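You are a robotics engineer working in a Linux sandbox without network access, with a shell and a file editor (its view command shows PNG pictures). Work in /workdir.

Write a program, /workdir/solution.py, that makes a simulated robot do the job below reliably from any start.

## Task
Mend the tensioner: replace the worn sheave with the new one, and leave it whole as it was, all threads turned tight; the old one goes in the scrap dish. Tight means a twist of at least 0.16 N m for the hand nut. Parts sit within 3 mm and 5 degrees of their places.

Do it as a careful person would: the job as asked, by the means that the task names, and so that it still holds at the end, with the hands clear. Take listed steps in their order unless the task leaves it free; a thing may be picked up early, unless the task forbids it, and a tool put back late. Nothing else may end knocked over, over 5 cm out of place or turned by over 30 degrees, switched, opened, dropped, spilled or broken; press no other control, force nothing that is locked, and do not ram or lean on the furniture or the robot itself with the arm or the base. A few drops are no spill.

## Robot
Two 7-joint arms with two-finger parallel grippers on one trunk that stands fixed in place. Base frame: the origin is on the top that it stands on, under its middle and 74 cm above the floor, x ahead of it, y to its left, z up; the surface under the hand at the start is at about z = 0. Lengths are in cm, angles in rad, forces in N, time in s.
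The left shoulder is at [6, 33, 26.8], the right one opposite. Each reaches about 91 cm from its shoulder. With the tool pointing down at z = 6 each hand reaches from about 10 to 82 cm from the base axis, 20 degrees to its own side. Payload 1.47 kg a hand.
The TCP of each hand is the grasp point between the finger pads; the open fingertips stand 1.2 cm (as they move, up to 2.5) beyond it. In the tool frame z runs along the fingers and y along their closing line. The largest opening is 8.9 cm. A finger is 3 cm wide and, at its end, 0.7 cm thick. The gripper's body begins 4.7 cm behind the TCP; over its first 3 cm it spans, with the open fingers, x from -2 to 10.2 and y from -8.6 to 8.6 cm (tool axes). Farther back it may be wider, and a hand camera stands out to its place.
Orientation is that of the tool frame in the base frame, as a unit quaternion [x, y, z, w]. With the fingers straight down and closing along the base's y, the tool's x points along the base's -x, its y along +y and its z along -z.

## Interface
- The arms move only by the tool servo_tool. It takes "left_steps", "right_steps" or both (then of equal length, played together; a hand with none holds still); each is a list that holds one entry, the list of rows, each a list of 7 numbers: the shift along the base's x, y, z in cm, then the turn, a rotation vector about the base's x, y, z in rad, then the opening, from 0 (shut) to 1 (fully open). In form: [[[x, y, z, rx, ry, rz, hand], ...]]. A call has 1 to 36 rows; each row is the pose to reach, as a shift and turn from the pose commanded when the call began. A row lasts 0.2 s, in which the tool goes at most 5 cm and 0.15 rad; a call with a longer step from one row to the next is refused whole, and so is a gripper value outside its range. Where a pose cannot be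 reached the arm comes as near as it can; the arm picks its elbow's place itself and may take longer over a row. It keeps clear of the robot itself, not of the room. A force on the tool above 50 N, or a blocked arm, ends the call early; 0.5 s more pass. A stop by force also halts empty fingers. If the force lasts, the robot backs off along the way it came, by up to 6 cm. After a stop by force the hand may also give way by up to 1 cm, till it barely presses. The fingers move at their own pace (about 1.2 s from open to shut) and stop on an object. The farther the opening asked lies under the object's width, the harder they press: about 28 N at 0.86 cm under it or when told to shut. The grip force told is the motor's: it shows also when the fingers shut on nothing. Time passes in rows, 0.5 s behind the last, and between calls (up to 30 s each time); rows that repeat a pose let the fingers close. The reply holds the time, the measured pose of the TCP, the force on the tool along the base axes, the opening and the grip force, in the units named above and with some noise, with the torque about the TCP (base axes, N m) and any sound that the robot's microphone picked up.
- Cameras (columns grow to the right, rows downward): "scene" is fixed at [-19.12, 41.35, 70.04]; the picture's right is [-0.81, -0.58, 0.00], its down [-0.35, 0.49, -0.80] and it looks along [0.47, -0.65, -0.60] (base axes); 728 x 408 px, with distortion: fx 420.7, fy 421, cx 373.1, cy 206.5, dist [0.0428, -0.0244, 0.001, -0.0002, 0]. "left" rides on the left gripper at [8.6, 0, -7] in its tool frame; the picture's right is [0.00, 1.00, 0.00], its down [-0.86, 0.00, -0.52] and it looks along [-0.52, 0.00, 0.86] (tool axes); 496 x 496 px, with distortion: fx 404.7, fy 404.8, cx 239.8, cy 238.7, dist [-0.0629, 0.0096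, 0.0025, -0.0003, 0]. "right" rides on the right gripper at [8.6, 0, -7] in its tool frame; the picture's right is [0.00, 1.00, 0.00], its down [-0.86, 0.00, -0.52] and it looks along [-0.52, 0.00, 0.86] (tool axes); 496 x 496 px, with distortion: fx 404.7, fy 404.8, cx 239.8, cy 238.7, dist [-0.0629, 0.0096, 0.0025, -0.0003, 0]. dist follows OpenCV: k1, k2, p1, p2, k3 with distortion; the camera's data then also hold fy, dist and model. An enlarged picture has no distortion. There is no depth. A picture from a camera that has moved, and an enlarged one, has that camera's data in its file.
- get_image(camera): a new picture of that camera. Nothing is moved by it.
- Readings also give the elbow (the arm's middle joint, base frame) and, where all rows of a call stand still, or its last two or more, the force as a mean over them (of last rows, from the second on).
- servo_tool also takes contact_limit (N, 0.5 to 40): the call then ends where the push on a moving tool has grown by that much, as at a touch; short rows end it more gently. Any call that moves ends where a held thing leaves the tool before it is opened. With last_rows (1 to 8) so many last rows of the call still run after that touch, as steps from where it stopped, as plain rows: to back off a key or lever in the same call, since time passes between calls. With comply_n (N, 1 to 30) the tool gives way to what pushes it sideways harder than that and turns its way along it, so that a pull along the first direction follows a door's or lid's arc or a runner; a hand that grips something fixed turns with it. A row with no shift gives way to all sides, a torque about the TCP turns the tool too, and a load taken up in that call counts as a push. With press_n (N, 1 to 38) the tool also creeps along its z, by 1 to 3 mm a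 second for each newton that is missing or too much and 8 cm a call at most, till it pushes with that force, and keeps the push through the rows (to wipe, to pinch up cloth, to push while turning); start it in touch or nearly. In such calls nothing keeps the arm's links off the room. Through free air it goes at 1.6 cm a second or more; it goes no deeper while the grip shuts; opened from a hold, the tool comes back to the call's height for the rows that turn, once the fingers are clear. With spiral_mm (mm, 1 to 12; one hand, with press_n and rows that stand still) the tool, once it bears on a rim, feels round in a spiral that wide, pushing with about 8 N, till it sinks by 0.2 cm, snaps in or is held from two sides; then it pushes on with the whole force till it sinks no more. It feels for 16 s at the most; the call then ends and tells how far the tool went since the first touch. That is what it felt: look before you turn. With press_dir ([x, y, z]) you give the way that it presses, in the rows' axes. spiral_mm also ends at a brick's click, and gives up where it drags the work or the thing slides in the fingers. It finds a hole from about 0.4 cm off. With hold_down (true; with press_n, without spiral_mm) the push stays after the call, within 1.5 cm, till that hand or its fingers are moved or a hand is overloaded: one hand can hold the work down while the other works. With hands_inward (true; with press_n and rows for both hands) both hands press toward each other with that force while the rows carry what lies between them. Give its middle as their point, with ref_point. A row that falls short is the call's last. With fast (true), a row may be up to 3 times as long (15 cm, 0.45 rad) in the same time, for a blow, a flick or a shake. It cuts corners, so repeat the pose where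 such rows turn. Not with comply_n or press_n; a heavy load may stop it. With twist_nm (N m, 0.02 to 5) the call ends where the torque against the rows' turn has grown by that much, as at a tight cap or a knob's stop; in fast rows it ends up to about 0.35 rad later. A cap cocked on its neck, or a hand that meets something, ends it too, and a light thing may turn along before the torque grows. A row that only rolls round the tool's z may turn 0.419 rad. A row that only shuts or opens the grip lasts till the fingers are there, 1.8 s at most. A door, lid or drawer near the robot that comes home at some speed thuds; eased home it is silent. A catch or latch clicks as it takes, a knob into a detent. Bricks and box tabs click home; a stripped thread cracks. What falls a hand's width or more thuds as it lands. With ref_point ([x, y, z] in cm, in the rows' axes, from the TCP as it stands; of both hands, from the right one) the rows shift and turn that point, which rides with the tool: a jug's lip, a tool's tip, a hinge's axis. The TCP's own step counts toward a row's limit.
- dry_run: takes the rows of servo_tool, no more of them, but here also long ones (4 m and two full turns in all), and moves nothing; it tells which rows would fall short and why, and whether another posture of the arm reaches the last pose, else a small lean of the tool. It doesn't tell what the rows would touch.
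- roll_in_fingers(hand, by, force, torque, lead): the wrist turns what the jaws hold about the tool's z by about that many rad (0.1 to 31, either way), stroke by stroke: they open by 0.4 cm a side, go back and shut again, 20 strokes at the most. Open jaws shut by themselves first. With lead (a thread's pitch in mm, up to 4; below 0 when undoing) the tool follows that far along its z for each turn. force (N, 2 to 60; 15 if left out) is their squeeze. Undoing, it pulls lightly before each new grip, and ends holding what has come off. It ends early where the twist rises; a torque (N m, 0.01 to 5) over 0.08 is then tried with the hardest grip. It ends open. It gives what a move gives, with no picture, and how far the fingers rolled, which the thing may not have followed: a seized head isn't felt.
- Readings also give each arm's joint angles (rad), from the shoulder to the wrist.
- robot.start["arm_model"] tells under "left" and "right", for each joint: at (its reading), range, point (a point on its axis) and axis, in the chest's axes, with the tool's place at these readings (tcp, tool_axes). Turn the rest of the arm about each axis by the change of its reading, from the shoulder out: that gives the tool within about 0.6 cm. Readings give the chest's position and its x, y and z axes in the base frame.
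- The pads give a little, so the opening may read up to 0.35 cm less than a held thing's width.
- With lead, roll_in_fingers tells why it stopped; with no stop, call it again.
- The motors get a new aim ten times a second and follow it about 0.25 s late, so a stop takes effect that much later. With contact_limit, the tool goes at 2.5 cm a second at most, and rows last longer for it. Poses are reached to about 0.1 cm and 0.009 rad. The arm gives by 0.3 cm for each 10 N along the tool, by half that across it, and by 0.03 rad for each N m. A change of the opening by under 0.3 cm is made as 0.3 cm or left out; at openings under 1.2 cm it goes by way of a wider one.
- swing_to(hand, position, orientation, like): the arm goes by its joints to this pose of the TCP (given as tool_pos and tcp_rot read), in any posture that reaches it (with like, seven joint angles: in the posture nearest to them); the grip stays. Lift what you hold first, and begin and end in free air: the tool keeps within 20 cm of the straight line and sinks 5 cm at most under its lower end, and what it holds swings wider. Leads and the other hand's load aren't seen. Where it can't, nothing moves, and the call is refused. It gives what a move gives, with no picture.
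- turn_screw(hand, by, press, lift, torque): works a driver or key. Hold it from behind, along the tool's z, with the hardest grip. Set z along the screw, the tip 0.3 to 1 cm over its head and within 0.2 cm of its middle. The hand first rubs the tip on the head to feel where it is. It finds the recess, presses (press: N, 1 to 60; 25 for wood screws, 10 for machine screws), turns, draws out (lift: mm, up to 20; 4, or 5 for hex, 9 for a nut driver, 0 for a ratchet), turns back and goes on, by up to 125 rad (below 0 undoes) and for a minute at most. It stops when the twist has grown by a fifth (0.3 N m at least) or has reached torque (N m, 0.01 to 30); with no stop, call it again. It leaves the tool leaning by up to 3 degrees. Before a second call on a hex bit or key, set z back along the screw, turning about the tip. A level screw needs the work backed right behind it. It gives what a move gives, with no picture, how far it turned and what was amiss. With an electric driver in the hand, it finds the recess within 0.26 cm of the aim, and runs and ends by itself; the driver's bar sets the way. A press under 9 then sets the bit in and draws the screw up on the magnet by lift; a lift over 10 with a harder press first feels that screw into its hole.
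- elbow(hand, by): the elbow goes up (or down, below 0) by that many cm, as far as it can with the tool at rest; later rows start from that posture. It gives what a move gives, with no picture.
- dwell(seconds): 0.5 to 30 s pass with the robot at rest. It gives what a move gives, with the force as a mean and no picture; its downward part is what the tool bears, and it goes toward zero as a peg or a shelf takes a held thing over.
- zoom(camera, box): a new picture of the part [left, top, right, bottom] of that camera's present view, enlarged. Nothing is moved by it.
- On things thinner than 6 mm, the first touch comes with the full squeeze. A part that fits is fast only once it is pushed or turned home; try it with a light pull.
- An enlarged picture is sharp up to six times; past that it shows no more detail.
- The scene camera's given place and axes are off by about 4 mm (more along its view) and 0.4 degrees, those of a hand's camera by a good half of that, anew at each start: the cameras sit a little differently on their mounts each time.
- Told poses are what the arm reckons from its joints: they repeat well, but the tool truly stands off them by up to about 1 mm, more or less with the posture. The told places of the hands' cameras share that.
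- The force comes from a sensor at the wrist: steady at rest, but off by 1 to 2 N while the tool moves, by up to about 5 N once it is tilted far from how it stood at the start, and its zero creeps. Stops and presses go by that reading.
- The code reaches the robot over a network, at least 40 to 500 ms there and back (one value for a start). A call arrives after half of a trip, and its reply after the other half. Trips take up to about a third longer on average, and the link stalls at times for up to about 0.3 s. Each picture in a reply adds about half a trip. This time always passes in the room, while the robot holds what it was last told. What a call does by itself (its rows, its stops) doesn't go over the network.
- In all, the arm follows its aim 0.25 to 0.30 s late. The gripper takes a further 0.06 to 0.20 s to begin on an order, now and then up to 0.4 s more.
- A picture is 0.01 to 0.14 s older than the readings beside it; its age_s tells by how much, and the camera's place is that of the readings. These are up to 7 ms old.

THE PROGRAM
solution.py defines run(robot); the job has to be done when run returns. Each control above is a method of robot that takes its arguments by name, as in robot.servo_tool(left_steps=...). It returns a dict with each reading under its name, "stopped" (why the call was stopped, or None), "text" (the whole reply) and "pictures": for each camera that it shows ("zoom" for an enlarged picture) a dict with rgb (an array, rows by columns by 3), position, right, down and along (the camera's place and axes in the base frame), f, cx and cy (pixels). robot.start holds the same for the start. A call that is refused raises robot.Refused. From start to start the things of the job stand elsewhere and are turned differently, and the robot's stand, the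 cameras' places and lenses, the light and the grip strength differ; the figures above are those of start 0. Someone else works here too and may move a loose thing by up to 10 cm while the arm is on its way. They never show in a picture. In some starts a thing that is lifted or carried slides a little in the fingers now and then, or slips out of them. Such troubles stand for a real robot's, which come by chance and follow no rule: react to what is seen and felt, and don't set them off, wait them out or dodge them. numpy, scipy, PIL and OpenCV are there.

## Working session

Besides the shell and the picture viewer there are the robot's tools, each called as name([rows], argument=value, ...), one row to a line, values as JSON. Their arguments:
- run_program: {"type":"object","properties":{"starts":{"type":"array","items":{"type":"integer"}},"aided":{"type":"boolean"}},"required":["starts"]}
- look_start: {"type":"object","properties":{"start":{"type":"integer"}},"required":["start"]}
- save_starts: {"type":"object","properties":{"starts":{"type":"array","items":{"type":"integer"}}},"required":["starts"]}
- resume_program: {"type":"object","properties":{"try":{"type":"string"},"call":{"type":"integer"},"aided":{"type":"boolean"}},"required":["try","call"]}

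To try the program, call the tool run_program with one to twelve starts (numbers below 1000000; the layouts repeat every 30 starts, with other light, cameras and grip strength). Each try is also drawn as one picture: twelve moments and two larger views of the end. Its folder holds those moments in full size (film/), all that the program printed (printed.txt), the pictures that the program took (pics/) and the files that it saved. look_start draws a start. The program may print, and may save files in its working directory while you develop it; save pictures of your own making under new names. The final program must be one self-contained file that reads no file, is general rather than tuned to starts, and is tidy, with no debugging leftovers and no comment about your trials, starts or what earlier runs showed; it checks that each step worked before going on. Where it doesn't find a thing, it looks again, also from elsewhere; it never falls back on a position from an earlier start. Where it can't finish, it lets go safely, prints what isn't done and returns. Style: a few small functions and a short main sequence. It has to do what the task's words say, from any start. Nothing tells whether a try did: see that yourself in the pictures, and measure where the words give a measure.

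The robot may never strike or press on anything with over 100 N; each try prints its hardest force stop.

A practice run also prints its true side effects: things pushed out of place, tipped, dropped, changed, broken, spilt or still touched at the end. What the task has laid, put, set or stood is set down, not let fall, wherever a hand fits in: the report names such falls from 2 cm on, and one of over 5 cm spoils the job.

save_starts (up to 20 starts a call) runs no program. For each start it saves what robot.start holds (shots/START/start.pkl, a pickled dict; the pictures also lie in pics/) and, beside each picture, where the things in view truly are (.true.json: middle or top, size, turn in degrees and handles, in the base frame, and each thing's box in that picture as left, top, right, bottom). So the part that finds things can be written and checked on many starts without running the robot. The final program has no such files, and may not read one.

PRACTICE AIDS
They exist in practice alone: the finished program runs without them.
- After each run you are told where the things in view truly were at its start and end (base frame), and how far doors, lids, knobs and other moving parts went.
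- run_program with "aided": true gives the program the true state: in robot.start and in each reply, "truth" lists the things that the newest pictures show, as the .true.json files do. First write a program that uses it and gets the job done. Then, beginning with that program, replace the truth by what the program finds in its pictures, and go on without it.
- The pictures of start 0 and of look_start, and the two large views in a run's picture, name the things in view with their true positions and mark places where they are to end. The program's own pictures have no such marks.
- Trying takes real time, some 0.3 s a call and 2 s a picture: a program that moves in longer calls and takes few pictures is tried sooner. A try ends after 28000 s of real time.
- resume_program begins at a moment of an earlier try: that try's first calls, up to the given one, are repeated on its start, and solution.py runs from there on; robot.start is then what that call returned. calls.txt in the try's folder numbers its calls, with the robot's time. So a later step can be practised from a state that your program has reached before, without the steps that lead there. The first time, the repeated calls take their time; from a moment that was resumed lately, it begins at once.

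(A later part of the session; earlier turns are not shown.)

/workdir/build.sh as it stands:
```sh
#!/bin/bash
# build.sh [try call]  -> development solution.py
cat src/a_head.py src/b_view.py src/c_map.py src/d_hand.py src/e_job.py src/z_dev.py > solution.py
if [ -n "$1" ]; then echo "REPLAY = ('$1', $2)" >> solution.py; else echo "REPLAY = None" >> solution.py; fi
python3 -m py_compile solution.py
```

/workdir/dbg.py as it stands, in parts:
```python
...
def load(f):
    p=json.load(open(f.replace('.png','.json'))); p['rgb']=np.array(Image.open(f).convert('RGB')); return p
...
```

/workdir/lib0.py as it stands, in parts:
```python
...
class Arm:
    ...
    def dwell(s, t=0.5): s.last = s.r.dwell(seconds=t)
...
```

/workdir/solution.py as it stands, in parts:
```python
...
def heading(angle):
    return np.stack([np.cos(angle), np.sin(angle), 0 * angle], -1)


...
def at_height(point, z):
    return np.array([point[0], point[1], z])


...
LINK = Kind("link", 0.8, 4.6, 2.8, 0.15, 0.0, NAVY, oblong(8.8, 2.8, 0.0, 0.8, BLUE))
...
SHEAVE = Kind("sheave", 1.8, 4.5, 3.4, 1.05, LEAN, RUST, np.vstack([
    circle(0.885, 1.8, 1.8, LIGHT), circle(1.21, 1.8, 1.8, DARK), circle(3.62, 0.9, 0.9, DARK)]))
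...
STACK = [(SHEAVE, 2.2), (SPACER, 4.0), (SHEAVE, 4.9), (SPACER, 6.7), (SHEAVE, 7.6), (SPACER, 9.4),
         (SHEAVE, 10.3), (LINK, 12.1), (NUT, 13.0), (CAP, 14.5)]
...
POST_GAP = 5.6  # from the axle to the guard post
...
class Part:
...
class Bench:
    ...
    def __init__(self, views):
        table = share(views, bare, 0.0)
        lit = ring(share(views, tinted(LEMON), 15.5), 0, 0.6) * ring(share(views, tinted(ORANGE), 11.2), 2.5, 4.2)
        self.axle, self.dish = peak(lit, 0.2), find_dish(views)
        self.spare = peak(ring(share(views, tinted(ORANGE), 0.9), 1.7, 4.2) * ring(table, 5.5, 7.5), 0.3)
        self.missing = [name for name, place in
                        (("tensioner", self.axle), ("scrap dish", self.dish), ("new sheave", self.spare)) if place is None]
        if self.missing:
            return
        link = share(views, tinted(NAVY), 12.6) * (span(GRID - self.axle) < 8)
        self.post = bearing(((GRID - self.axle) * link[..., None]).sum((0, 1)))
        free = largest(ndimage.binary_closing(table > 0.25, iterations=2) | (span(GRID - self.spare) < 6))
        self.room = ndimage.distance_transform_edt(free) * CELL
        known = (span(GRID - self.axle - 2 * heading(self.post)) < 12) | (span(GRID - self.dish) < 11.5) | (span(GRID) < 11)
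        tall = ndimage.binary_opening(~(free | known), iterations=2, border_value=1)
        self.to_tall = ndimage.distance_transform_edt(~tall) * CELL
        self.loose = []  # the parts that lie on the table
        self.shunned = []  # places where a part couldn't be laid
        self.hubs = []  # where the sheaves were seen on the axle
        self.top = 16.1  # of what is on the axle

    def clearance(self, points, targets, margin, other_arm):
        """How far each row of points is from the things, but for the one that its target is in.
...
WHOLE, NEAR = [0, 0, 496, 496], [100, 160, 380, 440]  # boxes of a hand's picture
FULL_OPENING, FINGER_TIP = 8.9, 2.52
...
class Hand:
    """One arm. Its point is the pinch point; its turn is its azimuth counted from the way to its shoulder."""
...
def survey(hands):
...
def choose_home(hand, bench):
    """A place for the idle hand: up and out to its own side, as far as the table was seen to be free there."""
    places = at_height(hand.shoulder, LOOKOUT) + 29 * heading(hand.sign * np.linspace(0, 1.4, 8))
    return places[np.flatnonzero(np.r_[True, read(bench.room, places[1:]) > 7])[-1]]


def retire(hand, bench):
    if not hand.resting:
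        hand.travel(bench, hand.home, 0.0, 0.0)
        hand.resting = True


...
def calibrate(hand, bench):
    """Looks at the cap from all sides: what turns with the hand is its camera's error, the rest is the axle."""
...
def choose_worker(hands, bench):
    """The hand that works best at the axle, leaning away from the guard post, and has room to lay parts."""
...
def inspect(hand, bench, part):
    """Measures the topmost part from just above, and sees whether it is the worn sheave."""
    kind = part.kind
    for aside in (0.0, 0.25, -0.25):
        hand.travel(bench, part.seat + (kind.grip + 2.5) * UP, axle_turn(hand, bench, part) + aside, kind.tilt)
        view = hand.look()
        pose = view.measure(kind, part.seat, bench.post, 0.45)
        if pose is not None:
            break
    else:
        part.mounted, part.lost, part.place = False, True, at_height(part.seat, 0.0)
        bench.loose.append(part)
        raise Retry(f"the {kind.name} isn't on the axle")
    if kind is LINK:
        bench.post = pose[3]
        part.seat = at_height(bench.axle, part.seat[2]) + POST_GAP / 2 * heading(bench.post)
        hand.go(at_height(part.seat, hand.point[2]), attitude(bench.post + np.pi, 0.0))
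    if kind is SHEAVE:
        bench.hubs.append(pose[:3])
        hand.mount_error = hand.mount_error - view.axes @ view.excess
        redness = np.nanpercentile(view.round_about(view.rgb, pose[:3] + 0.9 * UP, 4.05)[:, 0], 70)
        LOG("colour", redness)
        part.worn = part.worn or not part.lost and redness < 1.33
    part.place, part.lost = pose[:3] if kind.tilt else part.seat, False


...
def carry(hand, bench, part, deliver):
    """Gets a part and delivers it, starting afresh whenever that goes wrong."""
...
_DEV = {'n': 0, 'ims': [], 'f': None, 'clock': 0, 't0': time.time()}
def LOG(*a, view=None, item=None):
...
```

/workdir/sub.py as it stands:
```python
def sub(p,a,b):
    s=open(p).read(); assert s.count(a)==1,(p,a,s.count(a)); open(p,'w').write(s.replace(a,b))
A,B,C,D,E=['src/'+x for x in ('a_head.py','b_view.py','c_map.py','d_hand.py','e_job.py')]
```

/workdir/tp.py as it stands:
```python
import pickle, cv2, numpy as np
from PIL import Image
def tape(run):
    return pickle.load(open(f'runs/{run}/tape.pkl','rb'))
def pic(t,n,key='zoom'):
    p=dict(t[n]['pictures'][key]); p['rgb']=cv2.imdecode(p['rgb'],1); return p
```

```bash
cd /workdir && cat runs/026_start42/log.txt | cut -c1-200 | grep -v "measure\|stroke" | head -230
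```

```text
[36 54s 162r] worker left 0.3 -2.58 -2.73 -5.5 1.94 -11.79
[36 54s 162r] worker right -1.74 0.95 -0.34 1.57 1.61 4.41
[36 54s 162r] travel left [35.  33.  42.5] 0.0 [ 8.56  5.42  2.18 -1.15 -4.55] [ 0.69 -0.04  0.25  1.44  0.01  1.74 -0.01]
[38 60s 178r] travel right [ 22.5 -25.   30.5] -2.0 [-3.48 -2.2  -1.    2.52  6.52] [-0.82 -0.23  0.36  1.62  0.08  1.74 -0.08]
[46 76s 222r] calibrate [ 23.12 -25.01  -0.02  -0.12] [ 0.  0.  0. -0. -0.  0.]
[46 76s 222r] travel right [ 23.12 -25.01  18.5 ] -1.74 [2.52 4.3  5.48 7.95 9.92] [ 0.91 -1.21 -0.35  2.87 -0.32  1.47 -1.64]
[50 88s 249r] grasp [0.03 0.01 0.05] [-0.2 -0.4  0.2] None
[51 90s 254r] shut 1.59 [-0.12 -0.03  0.04] [-4.4 -0.9  1.3]
[52]   >> heard: pop
[53 95s 272r] lifted [ 23.17 -24.93  16.21] [ 0.  -0.4 -0.2] 1.59
[53 95s 272r] spot cap [30.  -4.5  0. ] -1.74 2.35
[53 95s 272r] travel right [30.  -4.5 22.5] -1.74 [-1.48  2.02  3.3   5.34  8.19] [-0.15 -1.23  0.47  2.9   0.45  1.45  1.27]
[57 107s 320r] laid [ 0.07  0.01 -0.07] [ 0.1 -0.5  0.7] 1.59 stopped in row 25 (right hand): the force on the tool changed by as mu
[59 110s 328r] travel right [ 23.12 -25.01  22.5 ] -1.74 [-1.41  1.98  3.26  5.36  8.2 ] [-0.74 -0.27  1.67  2.58  0.49  0.59  1.39]
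[64 120s 351r] grasp [ 0.02  0.02 -0.03] [ 0.1 -0.3  0.2] None
[65 121s 362r] shut 3.35 [-0.12 -0.02 -0.02] [-3.7 -1.3  2. ]
[102 217s 656r] unscrew [ 23.08 -25.03  14.46] 3.35
[103 219s 664r] lifted [ 23.03 -25.02  16.23] [ 0.  -0.2 -0.4] 3.35
[103 219s 664r] spot nut [25.5 -1.5  0. ] -1.74 2.29
[103 219s 664r] travel right [25.5 -1.5 22.5] -1.74 [-0.7   2.74  6.3   8.16 10.05] [ 1.48 -1.53 -0.72  2.85 -0.73  1.75 -2.82]
[108 239s 712r] laid [ 0.01  0.08 -0.15] [ 0.1 -0.5  0.4] 3.35 stopped in row 27 (right hand): the force on the tool changed by as mu
[110 242s 717r] travel right [ 25.92 -24.99  22.5 ] -0.37 [-1.14  2.6   6.27  8.23 10.37] [ 0.65  0.01  0.36  2.6  -0.01  0.52  1.76]
[116 252s 733r] grasp [ 0.03 -0.03  0.01] [ 0.1 -0.1 -0.1] None
[117 254s 740r] shut 2.81 [ 0.04 -0.02  0.03] [0.  0.  0.2]
[118 257s 750r] lifted [ 25.91 -24.98  16.15] [-0.2 -0.6 -0.8] 2.81
[118 257s 750r] spot link [18.  3.  0.] -1.74 2.15
[118 257s 750r] travel right [18.   3.  18.5] -1.74 [0.89 3.47 5.7  5.7  5.7 ] [ 0.61 -0.98 -0.2   2.88 -0.18  1.24  0.55]
[122 269s 775r] RETRY the link slipped out of the fingers [18.06  3.03  0.82]
[125 279s 791r] travel right [19.5  3.  42.5] 0.0 [ 5.67  5.67  4.71  1.25 -2.27] [ 0.78 -0.31  0.43  2.38  0.15  1.04  1.62]
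[146 318s 858r] find link [18.  3.  0.]
[146 318s 858r] suits right [18.  3.  0.] 5.44 3.41
[146 318s 858r] travel right [18.   3.  18.5] -1.73 [5.18 5.73 5.73 5.73 5.73] [ 0.94 -0.24  0.22  1.64  0.05  1.73 -0.05]
[150 328s 875r] grasp [ 0.01  0.09 -0.04] [ 0.2 -0.2  0.1] None
[151 330s 878r] shut 2.81 [ 0.    0.09 -0.03] [0.5 0.  0. ]
[151 330s 878r] spot link [37.5  1.5  0. ] -1.74 2.1
[151 330s 878r] travel right [37.5  1.5 22.5] -1.74 [-1.48  2.52  4.84  6.01  7.26] [ 0.7   0.15  0.52  2.57 -0.18  0.44  1.87]
[155 343s 904r] laid [0.01 0.05 0.37] [0.4 0.1 0.2] 2.81 stopped in row 23 (right hand): the force on the tool changed by as mu
[157 346s 910r] travel right [ 23.12 -25.01  30.5 ] -1.74 [-2.94 -2.2  -1.    2.77  6.76] [ 0.52  0.27  0.31  2.25 -0.14  0.64  1.84]
[161 354s 924r] colour 1.48
[162 357s 928r] grasp [0.08 0.03 0.07] [ 0.1 -0.2  0.3] None
[163 358s 937r] shut 3.35 [-0.04 -0.02  0.06] [-3.8 -1.6  2.1]
[164 363s 952r] lifted [ 23.16 -24.78  16.23] [ 0.1 -0.2 -0.8] 3.35
[164 363s 952r] spot sheave [51.  0.  0.] -1.74 1.66
[164 363s 952r] travel right [51.   0.  30.5] -1.74 [-3.5  -2.2  -0.8   3.2   2.48] [ 0.48 -0.8   0.49  2.77 -0.18  1.44  2.15]
[167 371s 971r] RETRY the sheave slipped out of the fingers [51.01  0.06 10.81]
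[170 376s 979r] travel right [49.5  0.  42.5] 0.0 [ -0.98  -3.53  -6.22  -9.02 -11.93] [ 0.48  0.54  0.53  1.47 -0.79  1.58  2.26]
[171]   >> right hand out of reach, approached as far as the arm can: row 9 (row 9: the arm is stretched; short by 1.6 cm and 0.0 rad)
[191 417s 1068r] find sheave [47.5 -1.   0. ]
[191 417s 1068r] suits right [47.5 -1.   0. ] 2.97 3.75
[191 417s 1068r] travel right [47.5 -1.  30.5] -2.0 [-3.5  -2.2  -1.    2.71  1.82] [ 0.32  0.51  0.66  0.76 -0.33  1.95  0.14]
[195 430s 1098r] grasp [ 0.02 -0.04 -0.02] [ 0.3 -0.4  0.4] None
[196 432s 1104r] shut 3.4 [ 0.01 -0.03 -0.  ] [-0.1 -0.1  0.5]
[196 432s 1104r] spot sheave [  9.  -70.5   0. ] -1.74 1.57
[196 432s 1104r] travel right [  9.  -70.5  30.5] -1.74 [-3.5  -2.2  -0.8   3.2   2.39] [ 0.5   0.78  0.48  1.59 -0.81  1.41  2.64]
[200 451s 1175r] laid [-0.01 -0.04  0.02] [0.4 0.2 0.2] 3.4 stopped in row 25 (right hand): the force on the tool changed by as mu
[202 454s 1183r] travel right [ 23.12 -25.01  26.5 ] -1.74 [-3.5  -2.2   1.26  3.77  7.51] [-0.78  0.21 -0.43  2.36 -0.57  0.97  2.44]
[207 467s 1216r] grasp [-0.02 -0.01  0.01] [ 0.3 -0.3  0.5] None
[208 469s 1223r] shut 2.16 [-0.04 -0.01  0.02] [-0.3 -0.8  0.8]
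[209 474s 1246r] lifted [ 23.11 -24.87  16.17] [ 0.3 -0.2 -0.1] 2.16
[209 474s 1246r] spot spacer [30.  9.  0.] -0.94 1.46
[209 474s 1246r] travel right [30.   9.  18.5] -0.94 [3.18 3.3  3.31 3.66 3.66] [ 0.37 -0.84  0.6   2.79 -0.11  1.4   2.08]
[213 487s 1295r] laid [-0.02 -0.03 -0.06] [ 0.8 -0.2  0.6] 2.16 stopped in row 25 (right hand): the force on the tool changed by as mu
[215 490s 1303r] travel right [ 23.12 -25.01  18.5 ] -1.74 [3.17 3.29 3.3  4.1  4.1 ] [ 0.46  0.36  0.78  2.32 -1.39  0.8   2.21]
[219 496s 1321r] colour 1.46
[220 499s 1328r] grasp [ 0.02 -0.06  0.02] [ 0.2 -0.3  0.2] None
[221 501s 1336r] shut 3.35 [-0.06 -0.12  0.01] [-2.  -1.3  1.4]
[222 507s 1366r] lifted [ 23.13 -24.92  16.22] [ 0.3 -0.1 -0.6] 3.35
[222 507s 1366r] spot sheave [ 24.  -10.5   0. ] -2.14 1.34
[222 507s 1366r] travel right [ 24.  -10.5  18.5] -2.14 [3.87 4.69 4.69 4.69 4.69] [ 0.34 -0.86  0.61  2.77 -0.1   1.42  2.04]
[226 519s 1409r] laid [0.05 0.01 0.  ] [ 0.  -0.2  0.3] 3.35 stopped in row 26 (right hand): the force on the tool changed by as mu
[228 521s 1416r] travel right [ 23.12 -25.01  18.5 ] -1.74 [3.87 5.28 5.28 5.28 5.28] [ 0.09  0.16  1.1   2.48 -0.57  1.18  2.85]
[233 530s 1434r] grasp [ 0.02 -0.06  0.  ] [ 0.3 -0.1  0.6] None
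[234 532s 1441r] shut 2.16 [-0.03 -0.11  0.01] [-1.9 -1.2  1.1]
[235 536s 1458r] RETRY the spacer slipped out of the fingers [ 23.   -24.94  11.5 ]
[241 546s 1483r] grasp [-0.01 -0.   -0.04] [ 0.1 -0.2  0.4] None
[242 548s 1489r] shut 2.16 [-0.04 -0.01 -0.04] [-2.  -0.9  0.6]
[243 555s 1517r] lifted [ 23.06 -24.87  16.27] [0.2 0.  0. ] 2.16
[243 555s 1517r] spot spacer [ 33.  -73.5   0. ] -2.14 1.28
[243 555s 1517r] travel right [ 33.  -73.5  30.5] -2.14 [-3.5  -2.2  -0.8   3.2   3.12] [ 0.32 -0.86  0.65  2.79 -0.08  1.4   2.04]
[247 572s 1574r] laid [-0.01 -0.04  0.01] [0.1 0.2 0.5] 2.16 stopped in row 27 (right hand): the force on the tool changed by as mu
[249 575s 1581r] travel right [ 23.12 -25.01  30.5 ] -1.74 [-3.5  -2.2  -0.8   3.2   4.31] [-0.75  0.61 -0.04  1.72 -0.42  1.29  2.56]
[253 586s 1605r] colour 0.89
[254 589s 1610r] grasp [ 0.03 -0.01  0.01] [0.1 0.1 0.4] None
[255 590s 1615r] shut 3.35 [-0.03 -0.06 -0.  ] [-2.1 -1.2  0.9]
[257 600s 1652r] lifted [ 23.14 -24.88  16.12] [ 0.3 -0.3 -0.4] 3.35
[257 600s 1652r] suits right [ 23.5 -60.5   0.4] 3.01 -9.77
[257 600s 1652r] travel right [ 23.5 -60.5  26.5] -1.2 [-3.44 -2.14  1.18  3.73  7.48] [ 0.32 -0.88  0.64  2.78 -0.08  1.42  2.02]
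[261 614s 1704r] laid [ 0.04  0.01 -0.  ] [0.4 0.1 0.4] 3.35 stopped in row 26 (right hand): the force on the tool changed by as mu
[265 619s 1718r] in dish 47.34 48.0
[265 619s 1718r] suits right [ 37.  -12.5   0. ] 3.09 3.2
[265 619s 1718r] travel right [ 37.  -12.5  30.5] -1.0 [-3.5 -2.2 -0.8  3.2  7.2] [-0.48 -0.49 -0.13  2.68 -0.77  1.11  2.02]
[270 632s 1749r] grasp [-0.04  0.03  0.02] [0.5 0.1 0.7] None
[271 634s 1754r] shut 3.4 [-0.05  0.04  0.01] [ 0.4 -0.4  0.7]
[271 634s 1754r] travel right [ 23.1  -24.87  30.5 ] -1.74 [-1.23 -1.23 -0.8   3.2   7.2 ] [-0.05  0.11  0.85  2.65 -1.37  0.67  2.44]
[278 656s 1834r] lower [ 23.02 -24.93   4.94] [ 0.3 -0.3  1.3] stopped in row 21 (right hand): the force on the tool changed by as mu
[280 659s 1843r] suits right [ 32.99 -73.54   0.  ] 2.9 -24.62
[280 659s 1843r] travel right [ 32.99 -73.54  30.5 ] -2.0 [-3.5  -2.2  -0.8   3.2   4.79] [ 0.23 -0.76  0.85  2.92  0.03  1.14  2.1 ]
[285 674s 1880r] grasp [ 0.01 -0.   -0.07] [-0.2  0.2  0.4] None
[286 675s 1884r] shut 2.2 [ 0.03 -0.02 -0.05] [0.3 0.3 0.7]
[286 675s 1884r] travel right [ 23.1  -24.87  30.5 ] -1.74 [-3.5  -2.2  -0.8   3.2   5.87] [-0.81  0.64  0.05  1.78 -0.56  1.2   2.55]
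[293 699s 1978r] lower [ 23.02 -24.8    6.73] [ 0.4 -0.4  1.1] stopped in row 12 (right hand): the force on the tool changed by as mu
[295 701s 1985r] suits right [ 24.05 -10.49   0.  ] 2.89 3.3
[295 701s 1985r] travel right [ 24.05 -10.49  18.5 ] -2.0 [2.89 2.89 2.89 2.89 2.89] [ 0.23 -0.8   0.85  2.91  0.05  1.18  2.06]
[300 711s 2006r] grasp [ 0.03  0.01 -0.02] [0.3 0.1 0.3] None
[301 713s 2009r] shut 3.4 [ 0.01 -0.   -0.02] [ 0.1 -0.1  0.6]
[301 713s 2009r] travel right [ 23.1  -24.87  18.5 ] -1.74 [3.66 3.66 3.66 3.66 3.66] [-0.63 -0.43  1.88  2.57 -0.05  0.87  2.33]
[308 729s 2062r] lower [ 23.05 -24.92   7.62] [ 0.2 -0.3  1.3] stopped in row 7 (right hand): the force on the tool changed by as muc
[310 732s 2072r] suits right [29.98  8.97  0.  ] 2.92 2.65
[310 732s 2072r] travel right [29.98  8.97 18.5 ] -1.0 [2.92 2.92 2.92 2.92 2.92] [ 0.24 -0.83  0.8   2.88  0.02  1.24  2.04]
[315 743s 2100r] grasp [0.03 0.06 0.03] [0.7 0.2 0.4] None
[316 745s 2106r] shut 2.16 [0.03 0.06 0.03] [0.8 0.3 0.5]
[316 745s 2106r] travel right [ 23.1  -24.87  18.5 ] -1.74 [3.11 3.17 3.17 3.79 3.79] [ 0.33  0.57  0.94  2.28 -1.54  0.98  2.34]
[322 762s 2183r] lower [ 23.01 -25.02   9.42] [0.3 0.  1. ] stopped in row 34 (right hand): the force on the tool changed by as mu
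[324 765s 2195r] suits right [  8.99 -70.54   0.  ] 3.32 -18.23
[324 765s 2195r] travel right [  8.99 -70.54  26.5 ] -1.8 [-3.5  -2.2   1.26  3.8   7.52] [ 0.21 -0.88  0.81  2.87  0.05  1.27  1.99]
[329 781s 2235r] grasp [ 0.01 -0.06  0.04] [0.2 0.3 0.1] None
[330 783s 2241r] shut 3.4 [ 0.02 -0.06  0.04] [0.6 0.6 0.3]
[330 783s 2241r] travel right [ 23.1  -24.87  26.5 ] -1.74 [-3.5  -2.2   1.26  3.87  7.56] [-1.04  0.29 -0.17  2.33 -0.61  0.96  2.54]
[336 801s 2317r] lower [ 22.95 -24.79  10.32] [ 0.3 -0.2  1.4] stopped in row 30 (right hand): the force on the tool changed by as mu
[338 804s 2328r] suits right [37.51  1.55  0.  ] 3.79 3.8
[338 804s 2328r] travel right [37.51  1.55 30.5 ] -1.75 [-2.76 -2.2  -0.96  2.78  6.77] [ 0.2  -0.93  0.8   2.83  0.05  1.33  1.95]
[343 816s 2361r] grasp [0.02 0.05 0.07] [ 0.5 -0.1  0.4] None
[344 818s 2366r] shut 2.81 [ 0.04  0.04 -0.01] [0.6 0.1 0.5]
[344 818s 2366r] travel right [ 25.92 -25.    30.5 ] -0.38 [-3.48 -2.2  -1.    2.52  6.52] [ 0.24  0.42  0.58  2.23 -0.41  0.59  2.04]
[345 820s 2371r] RETRY the link slipped out of the fingers [37.46  1.7  13.27]
[348 824s 2383r] travel right [37.5  1.5 42.5] 0.0 [ 6.12  3.1  -0.03 -3.24 -6.54] [ 0.13  0.02  0.71  2.08 -0.01  1.05  1.76]
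[369 863s 2492r] find link [38.5  2.   0. ]
[369 863s 2492r] suits right [38.5  2.   0. ] 4.65 4.71
[369 863s 2492r] travel right [38.5  2.  26.5] -1.71 [-1.48  0.2   2.06  4.25  7.47] [ 0.25  0.07  0.63  1.32 -0.04  1.76  0.03]
[375 876s 2529r] grasp [ 0.01  0.03 -0.02] [0.4 0.2 0.1] None
[376 877s 2534r] shut 2.81 [-0.    0.01 -0.04] [ 0.5  0.4 -0.1]
[376 877s 2534r] travel right [ 25.92 -25.    30.5 ] -0.38 [-3.48 -2.2  -1.    2.52  6.52] [ 0.29  0.41  0.53  2.23 -0.39  0.58  2.  ]
[382 889s 2579r] lower [ 25.83 -25.02  15.05] [ 0.4  0.2 -0.3] stopped in row 6 (right hand): the force on the tool changed by as muc
[383 895s 2612r] spiral [ 25.79 -25.07  12.1 ] [0.5 0.2 0.9]
[384 897s 2626r] lower [ 25.81 -25.06  12.1 ] [0.6 0.2 0.9] stopped in row 3 (right hand): the force on the tool changed by as muc
[386 900s 2640r] suits right [25.51 -1.42  0.  ] 3.79 3.12
[386 900s 2640r] travel right [25.51 -1.42 22.5 ] -1.8 [-0.94  2.66  6.21  8.2  10.35] [ 0.26 -0.95  0.11  2.9   0.11  1.2   0.27]
[391 910s 2670r] grasp [0.05 0.03 0.02] [0.6 0.5 0.1] None
[392 912s 2675r] shut 3.32 [0.05 0.02 0.02] [0.5 0.2 0.1]
[392 912s 2675r] travel right [ 23.12 -25.01  18.5 ] -1.74 [1.57 3.88 5.97 8.1  9.99] [ 0.    0.2   0.96  2.59 -0.36  0.46  2.06]
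[398 923s 2722r] lower [ 23.   -25.08  13.74] [0.9 1.4 0.2] stopped in row 12 (right hand): the force on the tool changed by as mu
[431 1036s 3240r] screw [ 23.02 -25.03  13.43] 5.04
[434 1039s 3250r] suits right [30.07 -4.49  0.  ] 5.87 5.9
[434 1039s 3250r] travel right [30.07 -4.49 22.5 ] -1.8 [-1.48  2.27  3.49  5.37  8.21] [ 0.26 -1.12  0.16  2.93  0.14  1.33  0.49]
[439 1050s 3278r] grasp [0.02 0.03 0.06] [ 0.5  0.5 -0.3] None
[440 1052s 3282r] shut 1.56 [0.02 0.02 0.06] [ 0.5  0.6 -0.1]
[440 1052s 3283r] travel right [ 23.12 -25.01  22.5 ] -1.74 [-1.4   1.81  3.14  5.07  8.  ] [-0.06  0.18  0.88  2.59 -0.32  0.46  2.03]
[446 1062s 3326r] lower [ 23.05 -25.04  15.06] [-0.1  1.   0.2] stopped in row 6 (right hand): the force on the tool changed by as muc
[447 1068s 3354r] spiral [ 23.   -24.95  14.64] [0.6 0.  0.7]
[448 1069s 3360r] lower [ 23.02 -24.95  14.64] [0.2 0.  0.7] stopped in row 3 (right hand): the force on the tool changed by as muc
[453 1079s 3387r] press [ 23.16 -24.92  16.12] [-0.2 -0.9  6.2]
[454]   >> heard: snap
[454 1080s 3393r] press [ 23.16 -24.95  16.01] [-3.2 -2.8 12.1]
[455 1083s 3402r] travel right [ 32.71 -44.29  42.5 ] 0.0 [13.96 12.66  8.99  5.28  1.53] [-0.01 -1.18  0.34  2.83  0.3   1.47  1.41]
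```

```bash
cd /workdir && cat > w1.py <<'EOF'
from tp import *
import re
rows=[]
for r in ['026_start30','026_start35','026_start42','026_start48']:
    t=tape(r)
    ns=[int(re.match(r'\[(\d+)',l)[1]) for l in open(f'runs/{r}/log.txt') if ' colour ' in l][:3]
    rows.append(np.hstack([cv2.resize(pic(t,n)['rgb'],(400,400)) for n in ns]))
Image.fromarray(np.vstack(rows)).save('tmp/w.png')
EOF
python3 w1.py
```

```text
(no output)
```

View /workdir/tmp/w.png

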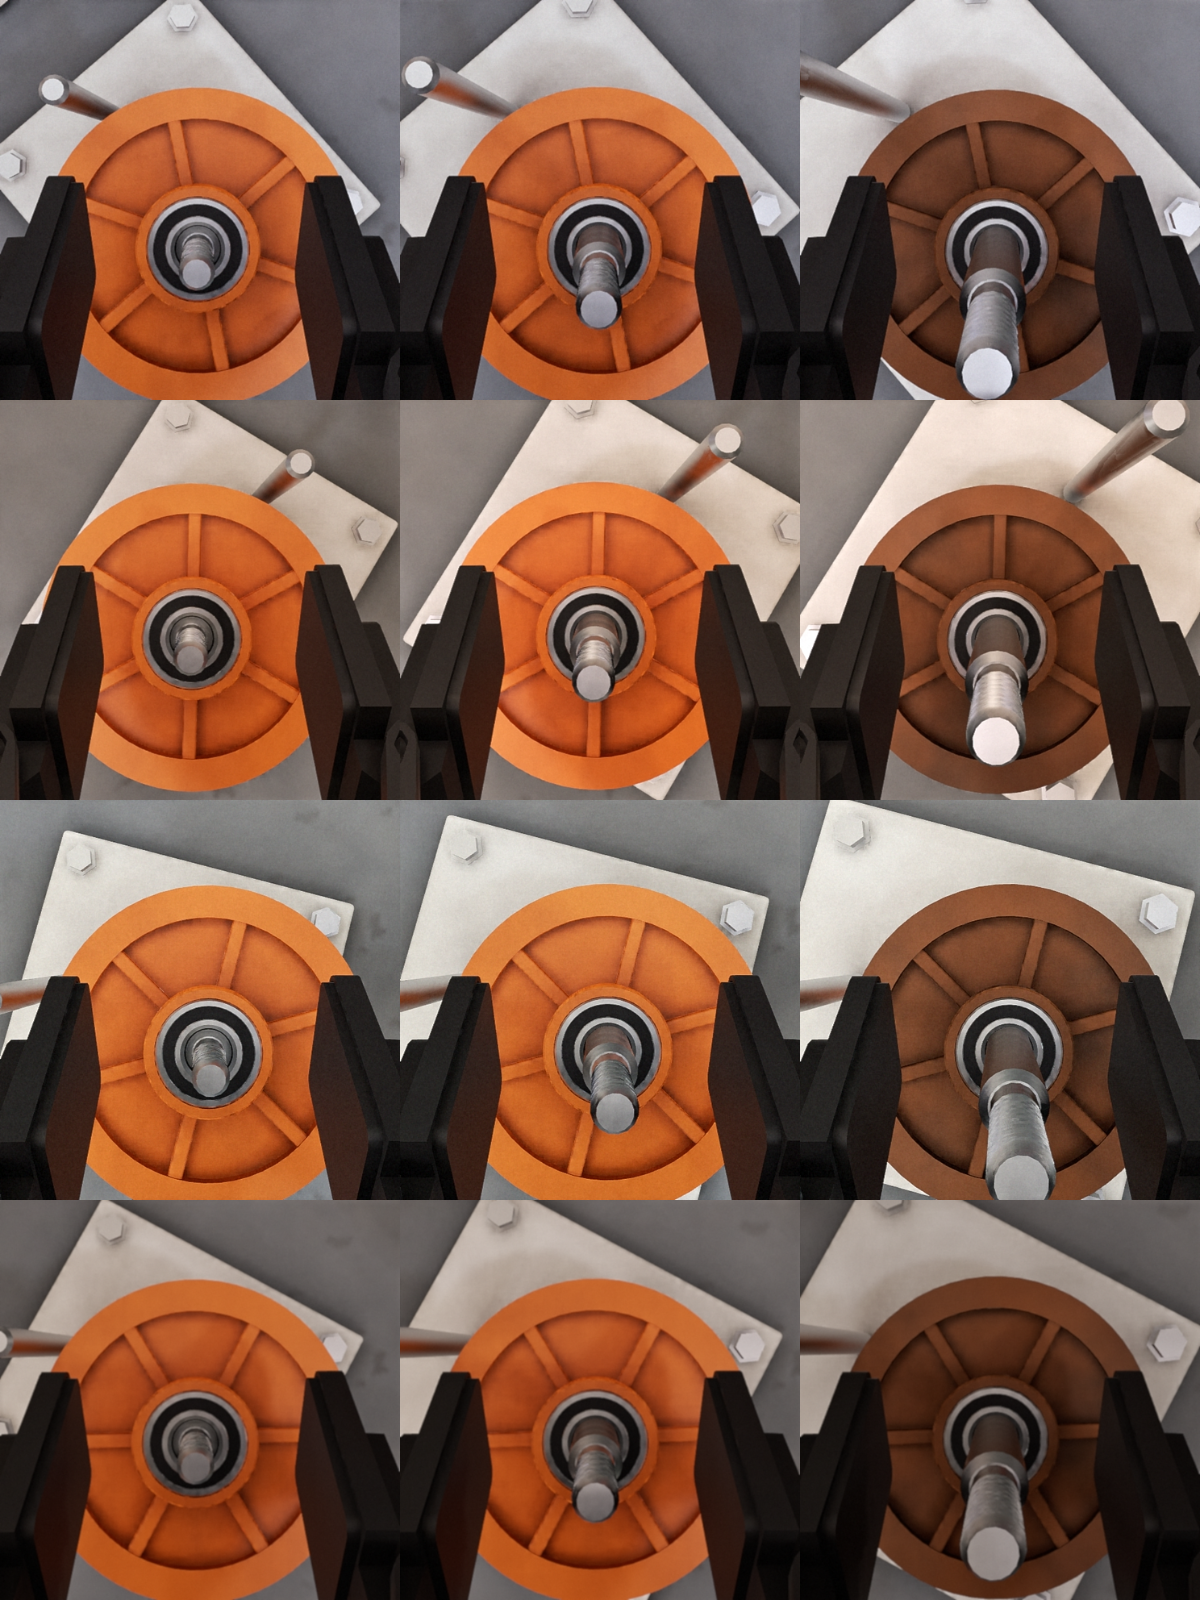

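```bash
cd /workdir && cat > w2.py <<'EOF'
from tp import *
import re,sys
r='026_start48'
t=tape(r)
L=[(int(re.match(r'\[(\d+)',l)[1]),l.split('measure ')[1].split()[0]) for l in open(f'runs/{r}/log.txt') if ' measure ' in l]
print(L)
sel=[n for n,k in L if k=='cap'][-3:]+[n for n,k in L if k=='nut'][:3]+[n for n,k in L if k=='link'][:3]+[n for n,k in L if k=='spacer'][1:4]
ims=[cv2.resize(pic(t,n)['rgb'],(450,450)) for n in sel]
Image.fromarray(np.vstack([np.hstack(ims[i:i+3]) for i in range(0,12,3)])).save('tmp/w.png')
print(pic(t,sel[0])['rgb'].shape)
EOF
python3 w2.py; ls runs/026_start48 shots | head -50; cat shots/0/pics/*scene*.true.json 2>/dev/null | head -c 3000
```

```text
[(42, 'cap'), (44, 'cap'), (46, 'cap'), (49, 'cap'), (63, 'nut'), (114, 'link'), (128, 'sheave'), (141, 'spacer'), (154, 'sheave'), (167, 'spacer'), (180, 'sheave'), (196, 'sheave'), (202, 'sheave'), (211, 'spacer'), (217, 'spacer'), (227, 'sheave'), (233, 'sheave'), (242, 'spacer'), (248, 'spacer'), (256, 'sheave'), (262, 'sheave'), (270, 'link'), (276, 'link'), (284, 'nut'), (290, 'nut'), (328, 'nut'), (332, 'cap'), (338, 'cap')]
(496, 496, 3)
runs/026_start48:
calls.txt
film
film.png
fits.png
log.txt
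pics
printed.txt
solution.py
tape.pkl

shots:
0
1
10
11
12
13
14
15
16
17
18
19
2
20
21
22
23
24
25
26
27
28
29
3
4
5
6
7
8
9
{"time_s": 0.0, "things": [{"name": "line sheave", "centre": [28.0, -15.0, 3.1], "size": [9.0, 9.0, 1.8], "yaw": -90.0, "tilt": 0, "foot_top_z": [2.2, 4.0], "box": [329, 248, 367, 267]}, {"name": "new sheave", "centre": [13.4, 5.4, 0.9], "size": [9.0, 9.0, 1.8], "yaw": 66.0, "tilt": 0, "foot_top_z": [0.0, 1.8], "box": [324, 330, 366, 374]}, {"name": "line sheave", "centre": [28.0, -15.0, 8.5], "size": [9.0, 9.0, 1.8], "yaw": -90.0, "tilt": 0, "foot_top_z": [7.6, 9.4], "box": [327, 230, 367, 249]}, {"name": "line sheave", "centre": [28.0, -15.0, 11.2], "size": [9.0, 9.0, 1.8], "yaw": -90.0, "tilt": 1, "foot_top_z": [10.3, 12.1], "box": [326, 212, 367, 240]}, {"name": "guard link", "centre": [30.8, -15.0, 12.4], "size": [2.8, 8.8, 0.8], "yaw": -90.0, "tilt": 3, "foot_top_z": [11.8, 13.0], "box": [317, 204, 355, 226]}, {"name": "hand nut", "centre": [28.0, -15.0, 13.7], "size": [3.4, 3.4, 1.4], "yaw": -90.0, "tilt": 0, "foot_top_z": [13.0, 14.4], "box": [338, 208, 354, 220]}, {"name": "thread cap", "centre": [28.0, -15.0, 15.3], "size": [1.6, 1.6, 1.6], "yaw": -90.0, "tilt": 0, "foot_top_z": [14.5, 16.1], "box": [342, 204, 350, 214]}, {"name": "worn sheave", "centre": [28.0, -15.0, 5.8], "size": [9.0, 9.0, 1.8], "yaw": -90.0, "tilt": 0, "foot_top_z": [4.9, 6.7], "box": [328, 239, 367, 258]}, {"name": "scrap dish inside", "top": [29.0, -50.0, 0.4], "size": [13.4, 13.4], "yaw": -90.0}, {"name": "scrap dish", "centre": [29.0, -50.0, 1.5], "size": [14.0, 14.0, 3.0], "yaw": -90.0, "tilt": 0, "foot_top_z": [0.0, 3.0], "box": [388, 166, 452, 210]}, {"name": "leaflet", "centre": [51.3, -17.0, 13.3], "size": [42.0, 19.3, 26.5], "yaw": -90.0, "tilt": 0, "foot_top_z":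 [0.0, 26.5], "box": [217, 96, 360, 283]}]}
```

View /workdir/tmp/w.png

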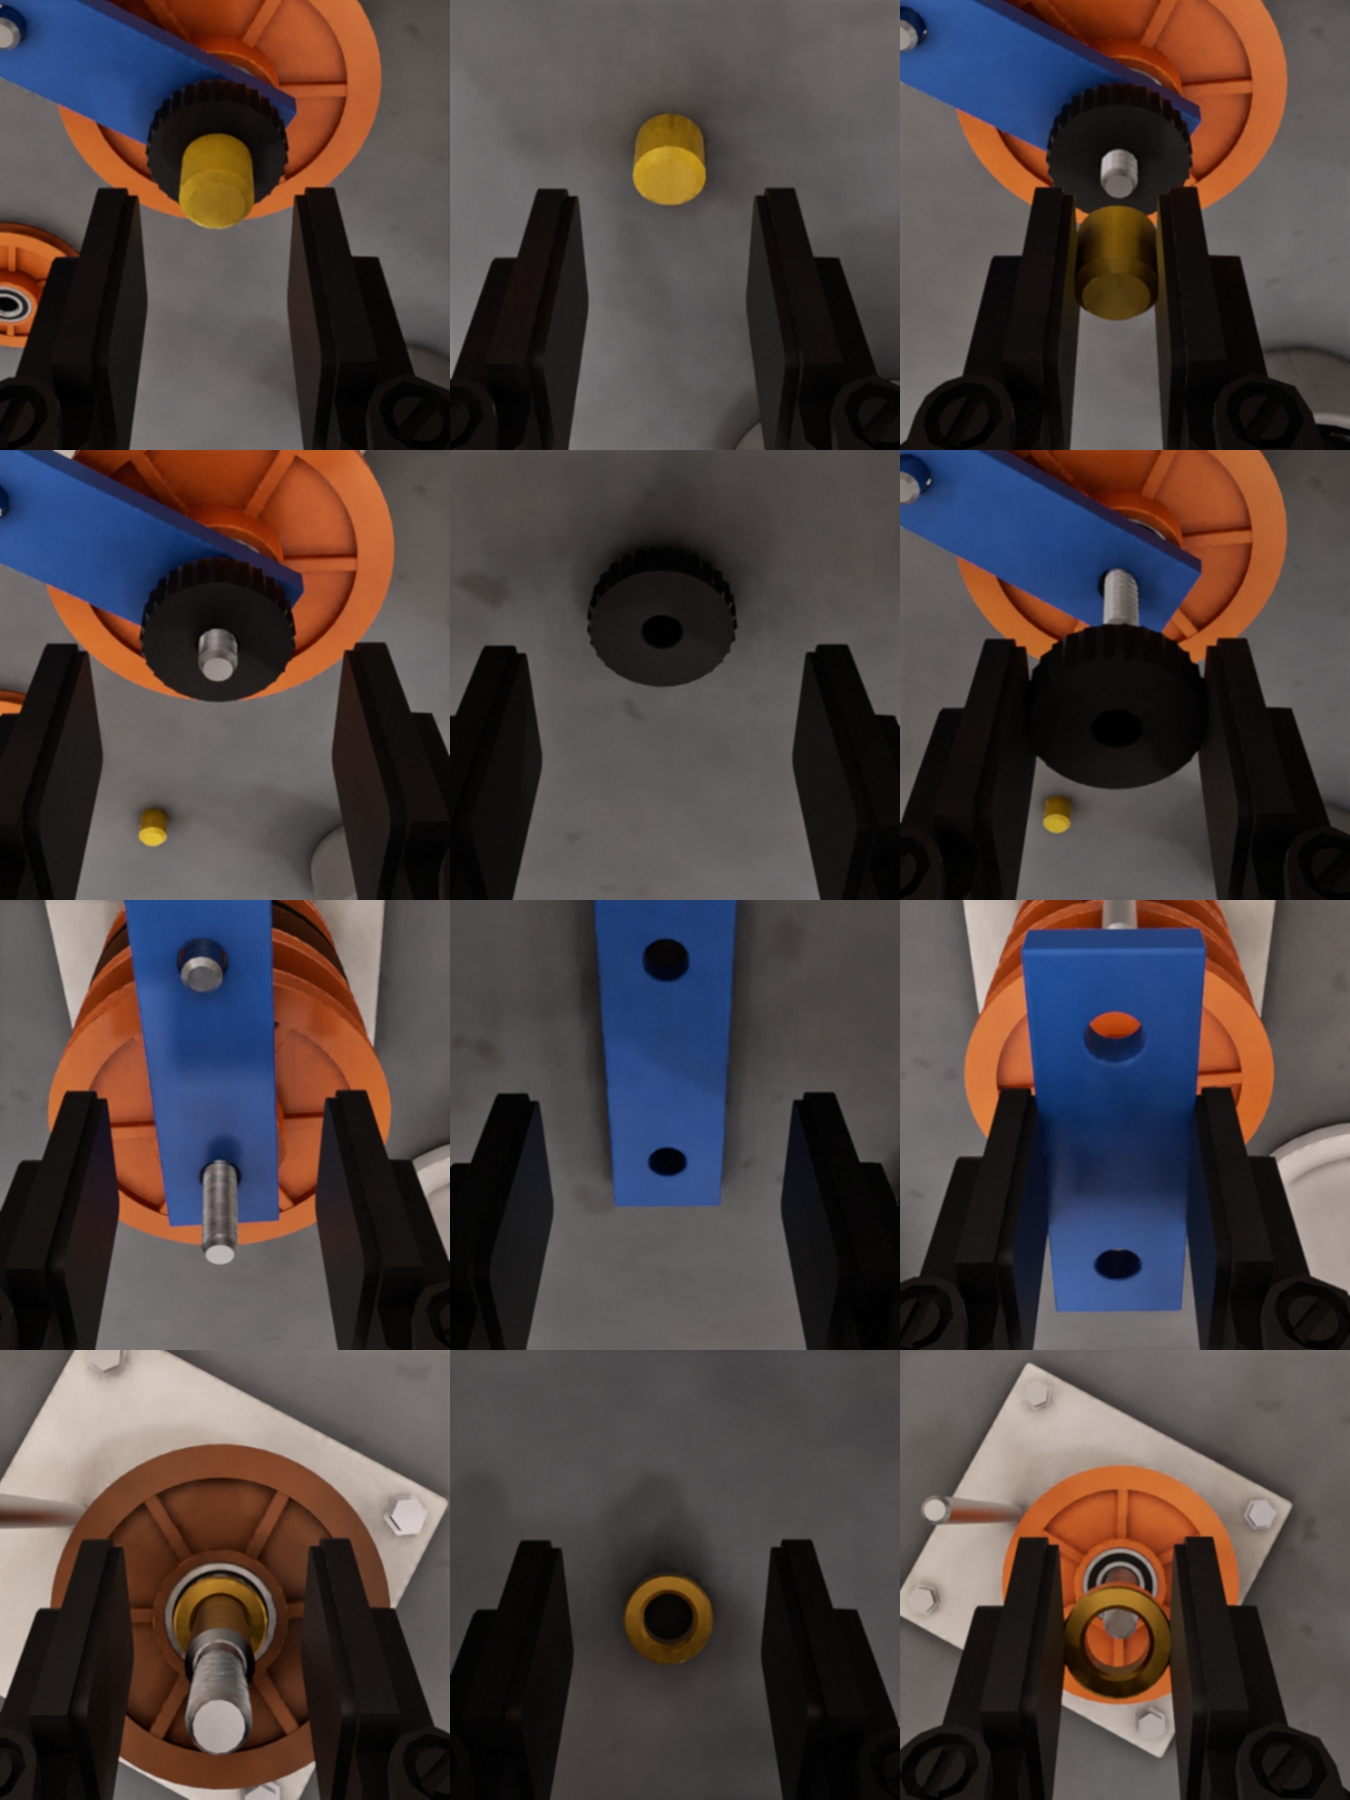

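```bash
cd /workdir && python3 - <<'EOF'
from sub import *
sub(C,"""        self.top = 16.1  # of what is on the axle
""","""        self.top = 16.1  # of what is on the axle
        self.sound_red = 1.45  # how bright a sound sheave is in red, beside the table
""")
sub(E,"""        part.worn = part.worn or not part.lost and redness < 1.33
""","""        bench.sound_red = max(bench.sound_red, redness)
        part.worn = part.worn or not part.lost and redness < 0.78 * bench.sound_red
""")
EOF
cat > x5.py <<'EOF'

# ---- fault injection: opens the fingers in mid carry
_INJ = {'left': {}, 'rng': None, 'at': None}
_rows = Hand.rows
def _truth(hand, name):
    r = hand.robot.zoom(camera='scene', box=[0, 0, 728, 408])
    r2 = hand.robot.zoom(camera=hand.side, box=WHOLE)
    for t in {str(x): x for rr in (r, r2) for x in (rr.get('truth') or {'things': []})['things']}.values() if isinstance(r.get('truth'), dict) else [x for rr in (r, r2) for x in rr.get('truth', [])]:
        if name in t['name'] and 'centre' in t: print('   TRUTH', t['name'], t['centre'], 'tilt', t['tilt'], 'yaw', t['yaw'], file=_DEV['f'], flush=True)
def rows(self, rows, **options):
    rng = _INJ['rng']
    if self.load and _INJ['left'].get(self.load.kind.name, 0) > 0 and not options and len(rows) > 4 and np.abs(np.array(rows)[-1, :2]).max() > 4:
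        _INJ['left'][self.load.kind.name] -= 1
        k = int(rng.integers(1, len(rows) - 1))
        steps = [[*map(float, row), (self.opening if i < k else self.load.kind.width + 0.6) / FULL_OPENING] for i, row in enumerate(rows[:k + 5])]
        self.reply = self.robot.servo_tool(**{f"{self.side}_steps": [steps]})
        LOG('INJECT', self.load.kind.name, 'row', k, 'of', len(rows), self.point)
        self.robot.dwell(seconds=2)
        _truth(self, self.load.kind.name)
        return _rows(self, [np.zeros(6)])
    return _rows(self, rows, **options)
Hand.rows = rows
def _run(robot):
    _INJ['rng'] = np.random.default_rng(int(abs(sum(robot.start['left_tool_pos'])) * 1000))
    _INJ['left'] = dict(cap=4, nut=4, link=2, sheave=1, spacer=4)
    hands = [Hand(robot, "left"), Hand(robot, "right")]
    hands[0].other, hands[1].other = hands[::-1]
    bench = survey(hands)
    spare = Part(SHEAVE, bench.spare)
    bench.loose.append(spare)
    for hand in hands:
        hand.home = choose_home(hand, bench)
    hand = choose_worker(hands, bench)
    retire(hand.other, bench)
    calibrate(hand, bench)
    for kind, z in list(reversed(STACK))[:5]:
        seat = at_height(bench.axle, z) + (kind is LINK) * POST_GAP / 2 * heading(bench.post)
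        part = Part(kind, seat, seat, mounted=True)
        try:
            carry(hand, bench, part, put_aside)
        except Stuck as e:
            LOG('STUCK', str(e))
            for h in hands: h.load = None
        _truth(hand, kind.name)
EOF
./build.sh && cat x5.py >> solution.py && python3 -m py_compile solution.py; python3 - <<'EOF'
import pickle,glob
import os
for r in sorted(glob.glob('/workdir/runs/*/tape.pkl')):
    t=pickle.load(open(r,'rb'))
    if 'truth' in t[0]:
        print(r,type(t[0]['truth']), str(t[0]['truth'])[:300]); break
else: print('none')
EOF
grep -n truth *.py | head
```

```text
none
e3.py:22:        print(a.last.get('truth'))
lib0.py:49:    return [(t['name'], t.get('centre'), t['yaw'], t.get('tilt')) for t in (res.get('truth') or []) if any(n in t['name'] for n in names)]
off.py:3:def truth(n):
solution.py:1025:def _truth(hand, name):
solution.py:1028:    for t in {str(x): x for rr in (r, r2) for x in (rr.get('truth') or {'things': []})['things']}.values() if isinstance(r.get('truth'), dict) else [x for rr in (r, r2) for x in rr.get('truth', [])]:
solution.py:1039:        _truth(self, self.load.kind.name)
solution.py:1064:        _truth(hand, kind.name)
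t2.py:4:    ps=pano(n); T=truth(n)
t4.py:32:    ps=pano(n); T=truth(n); vs=[View(p) for p in ps]; t0=time.time()
t7.py:34:    fl=at_height(b.dish,.4); T=truth(n)
```

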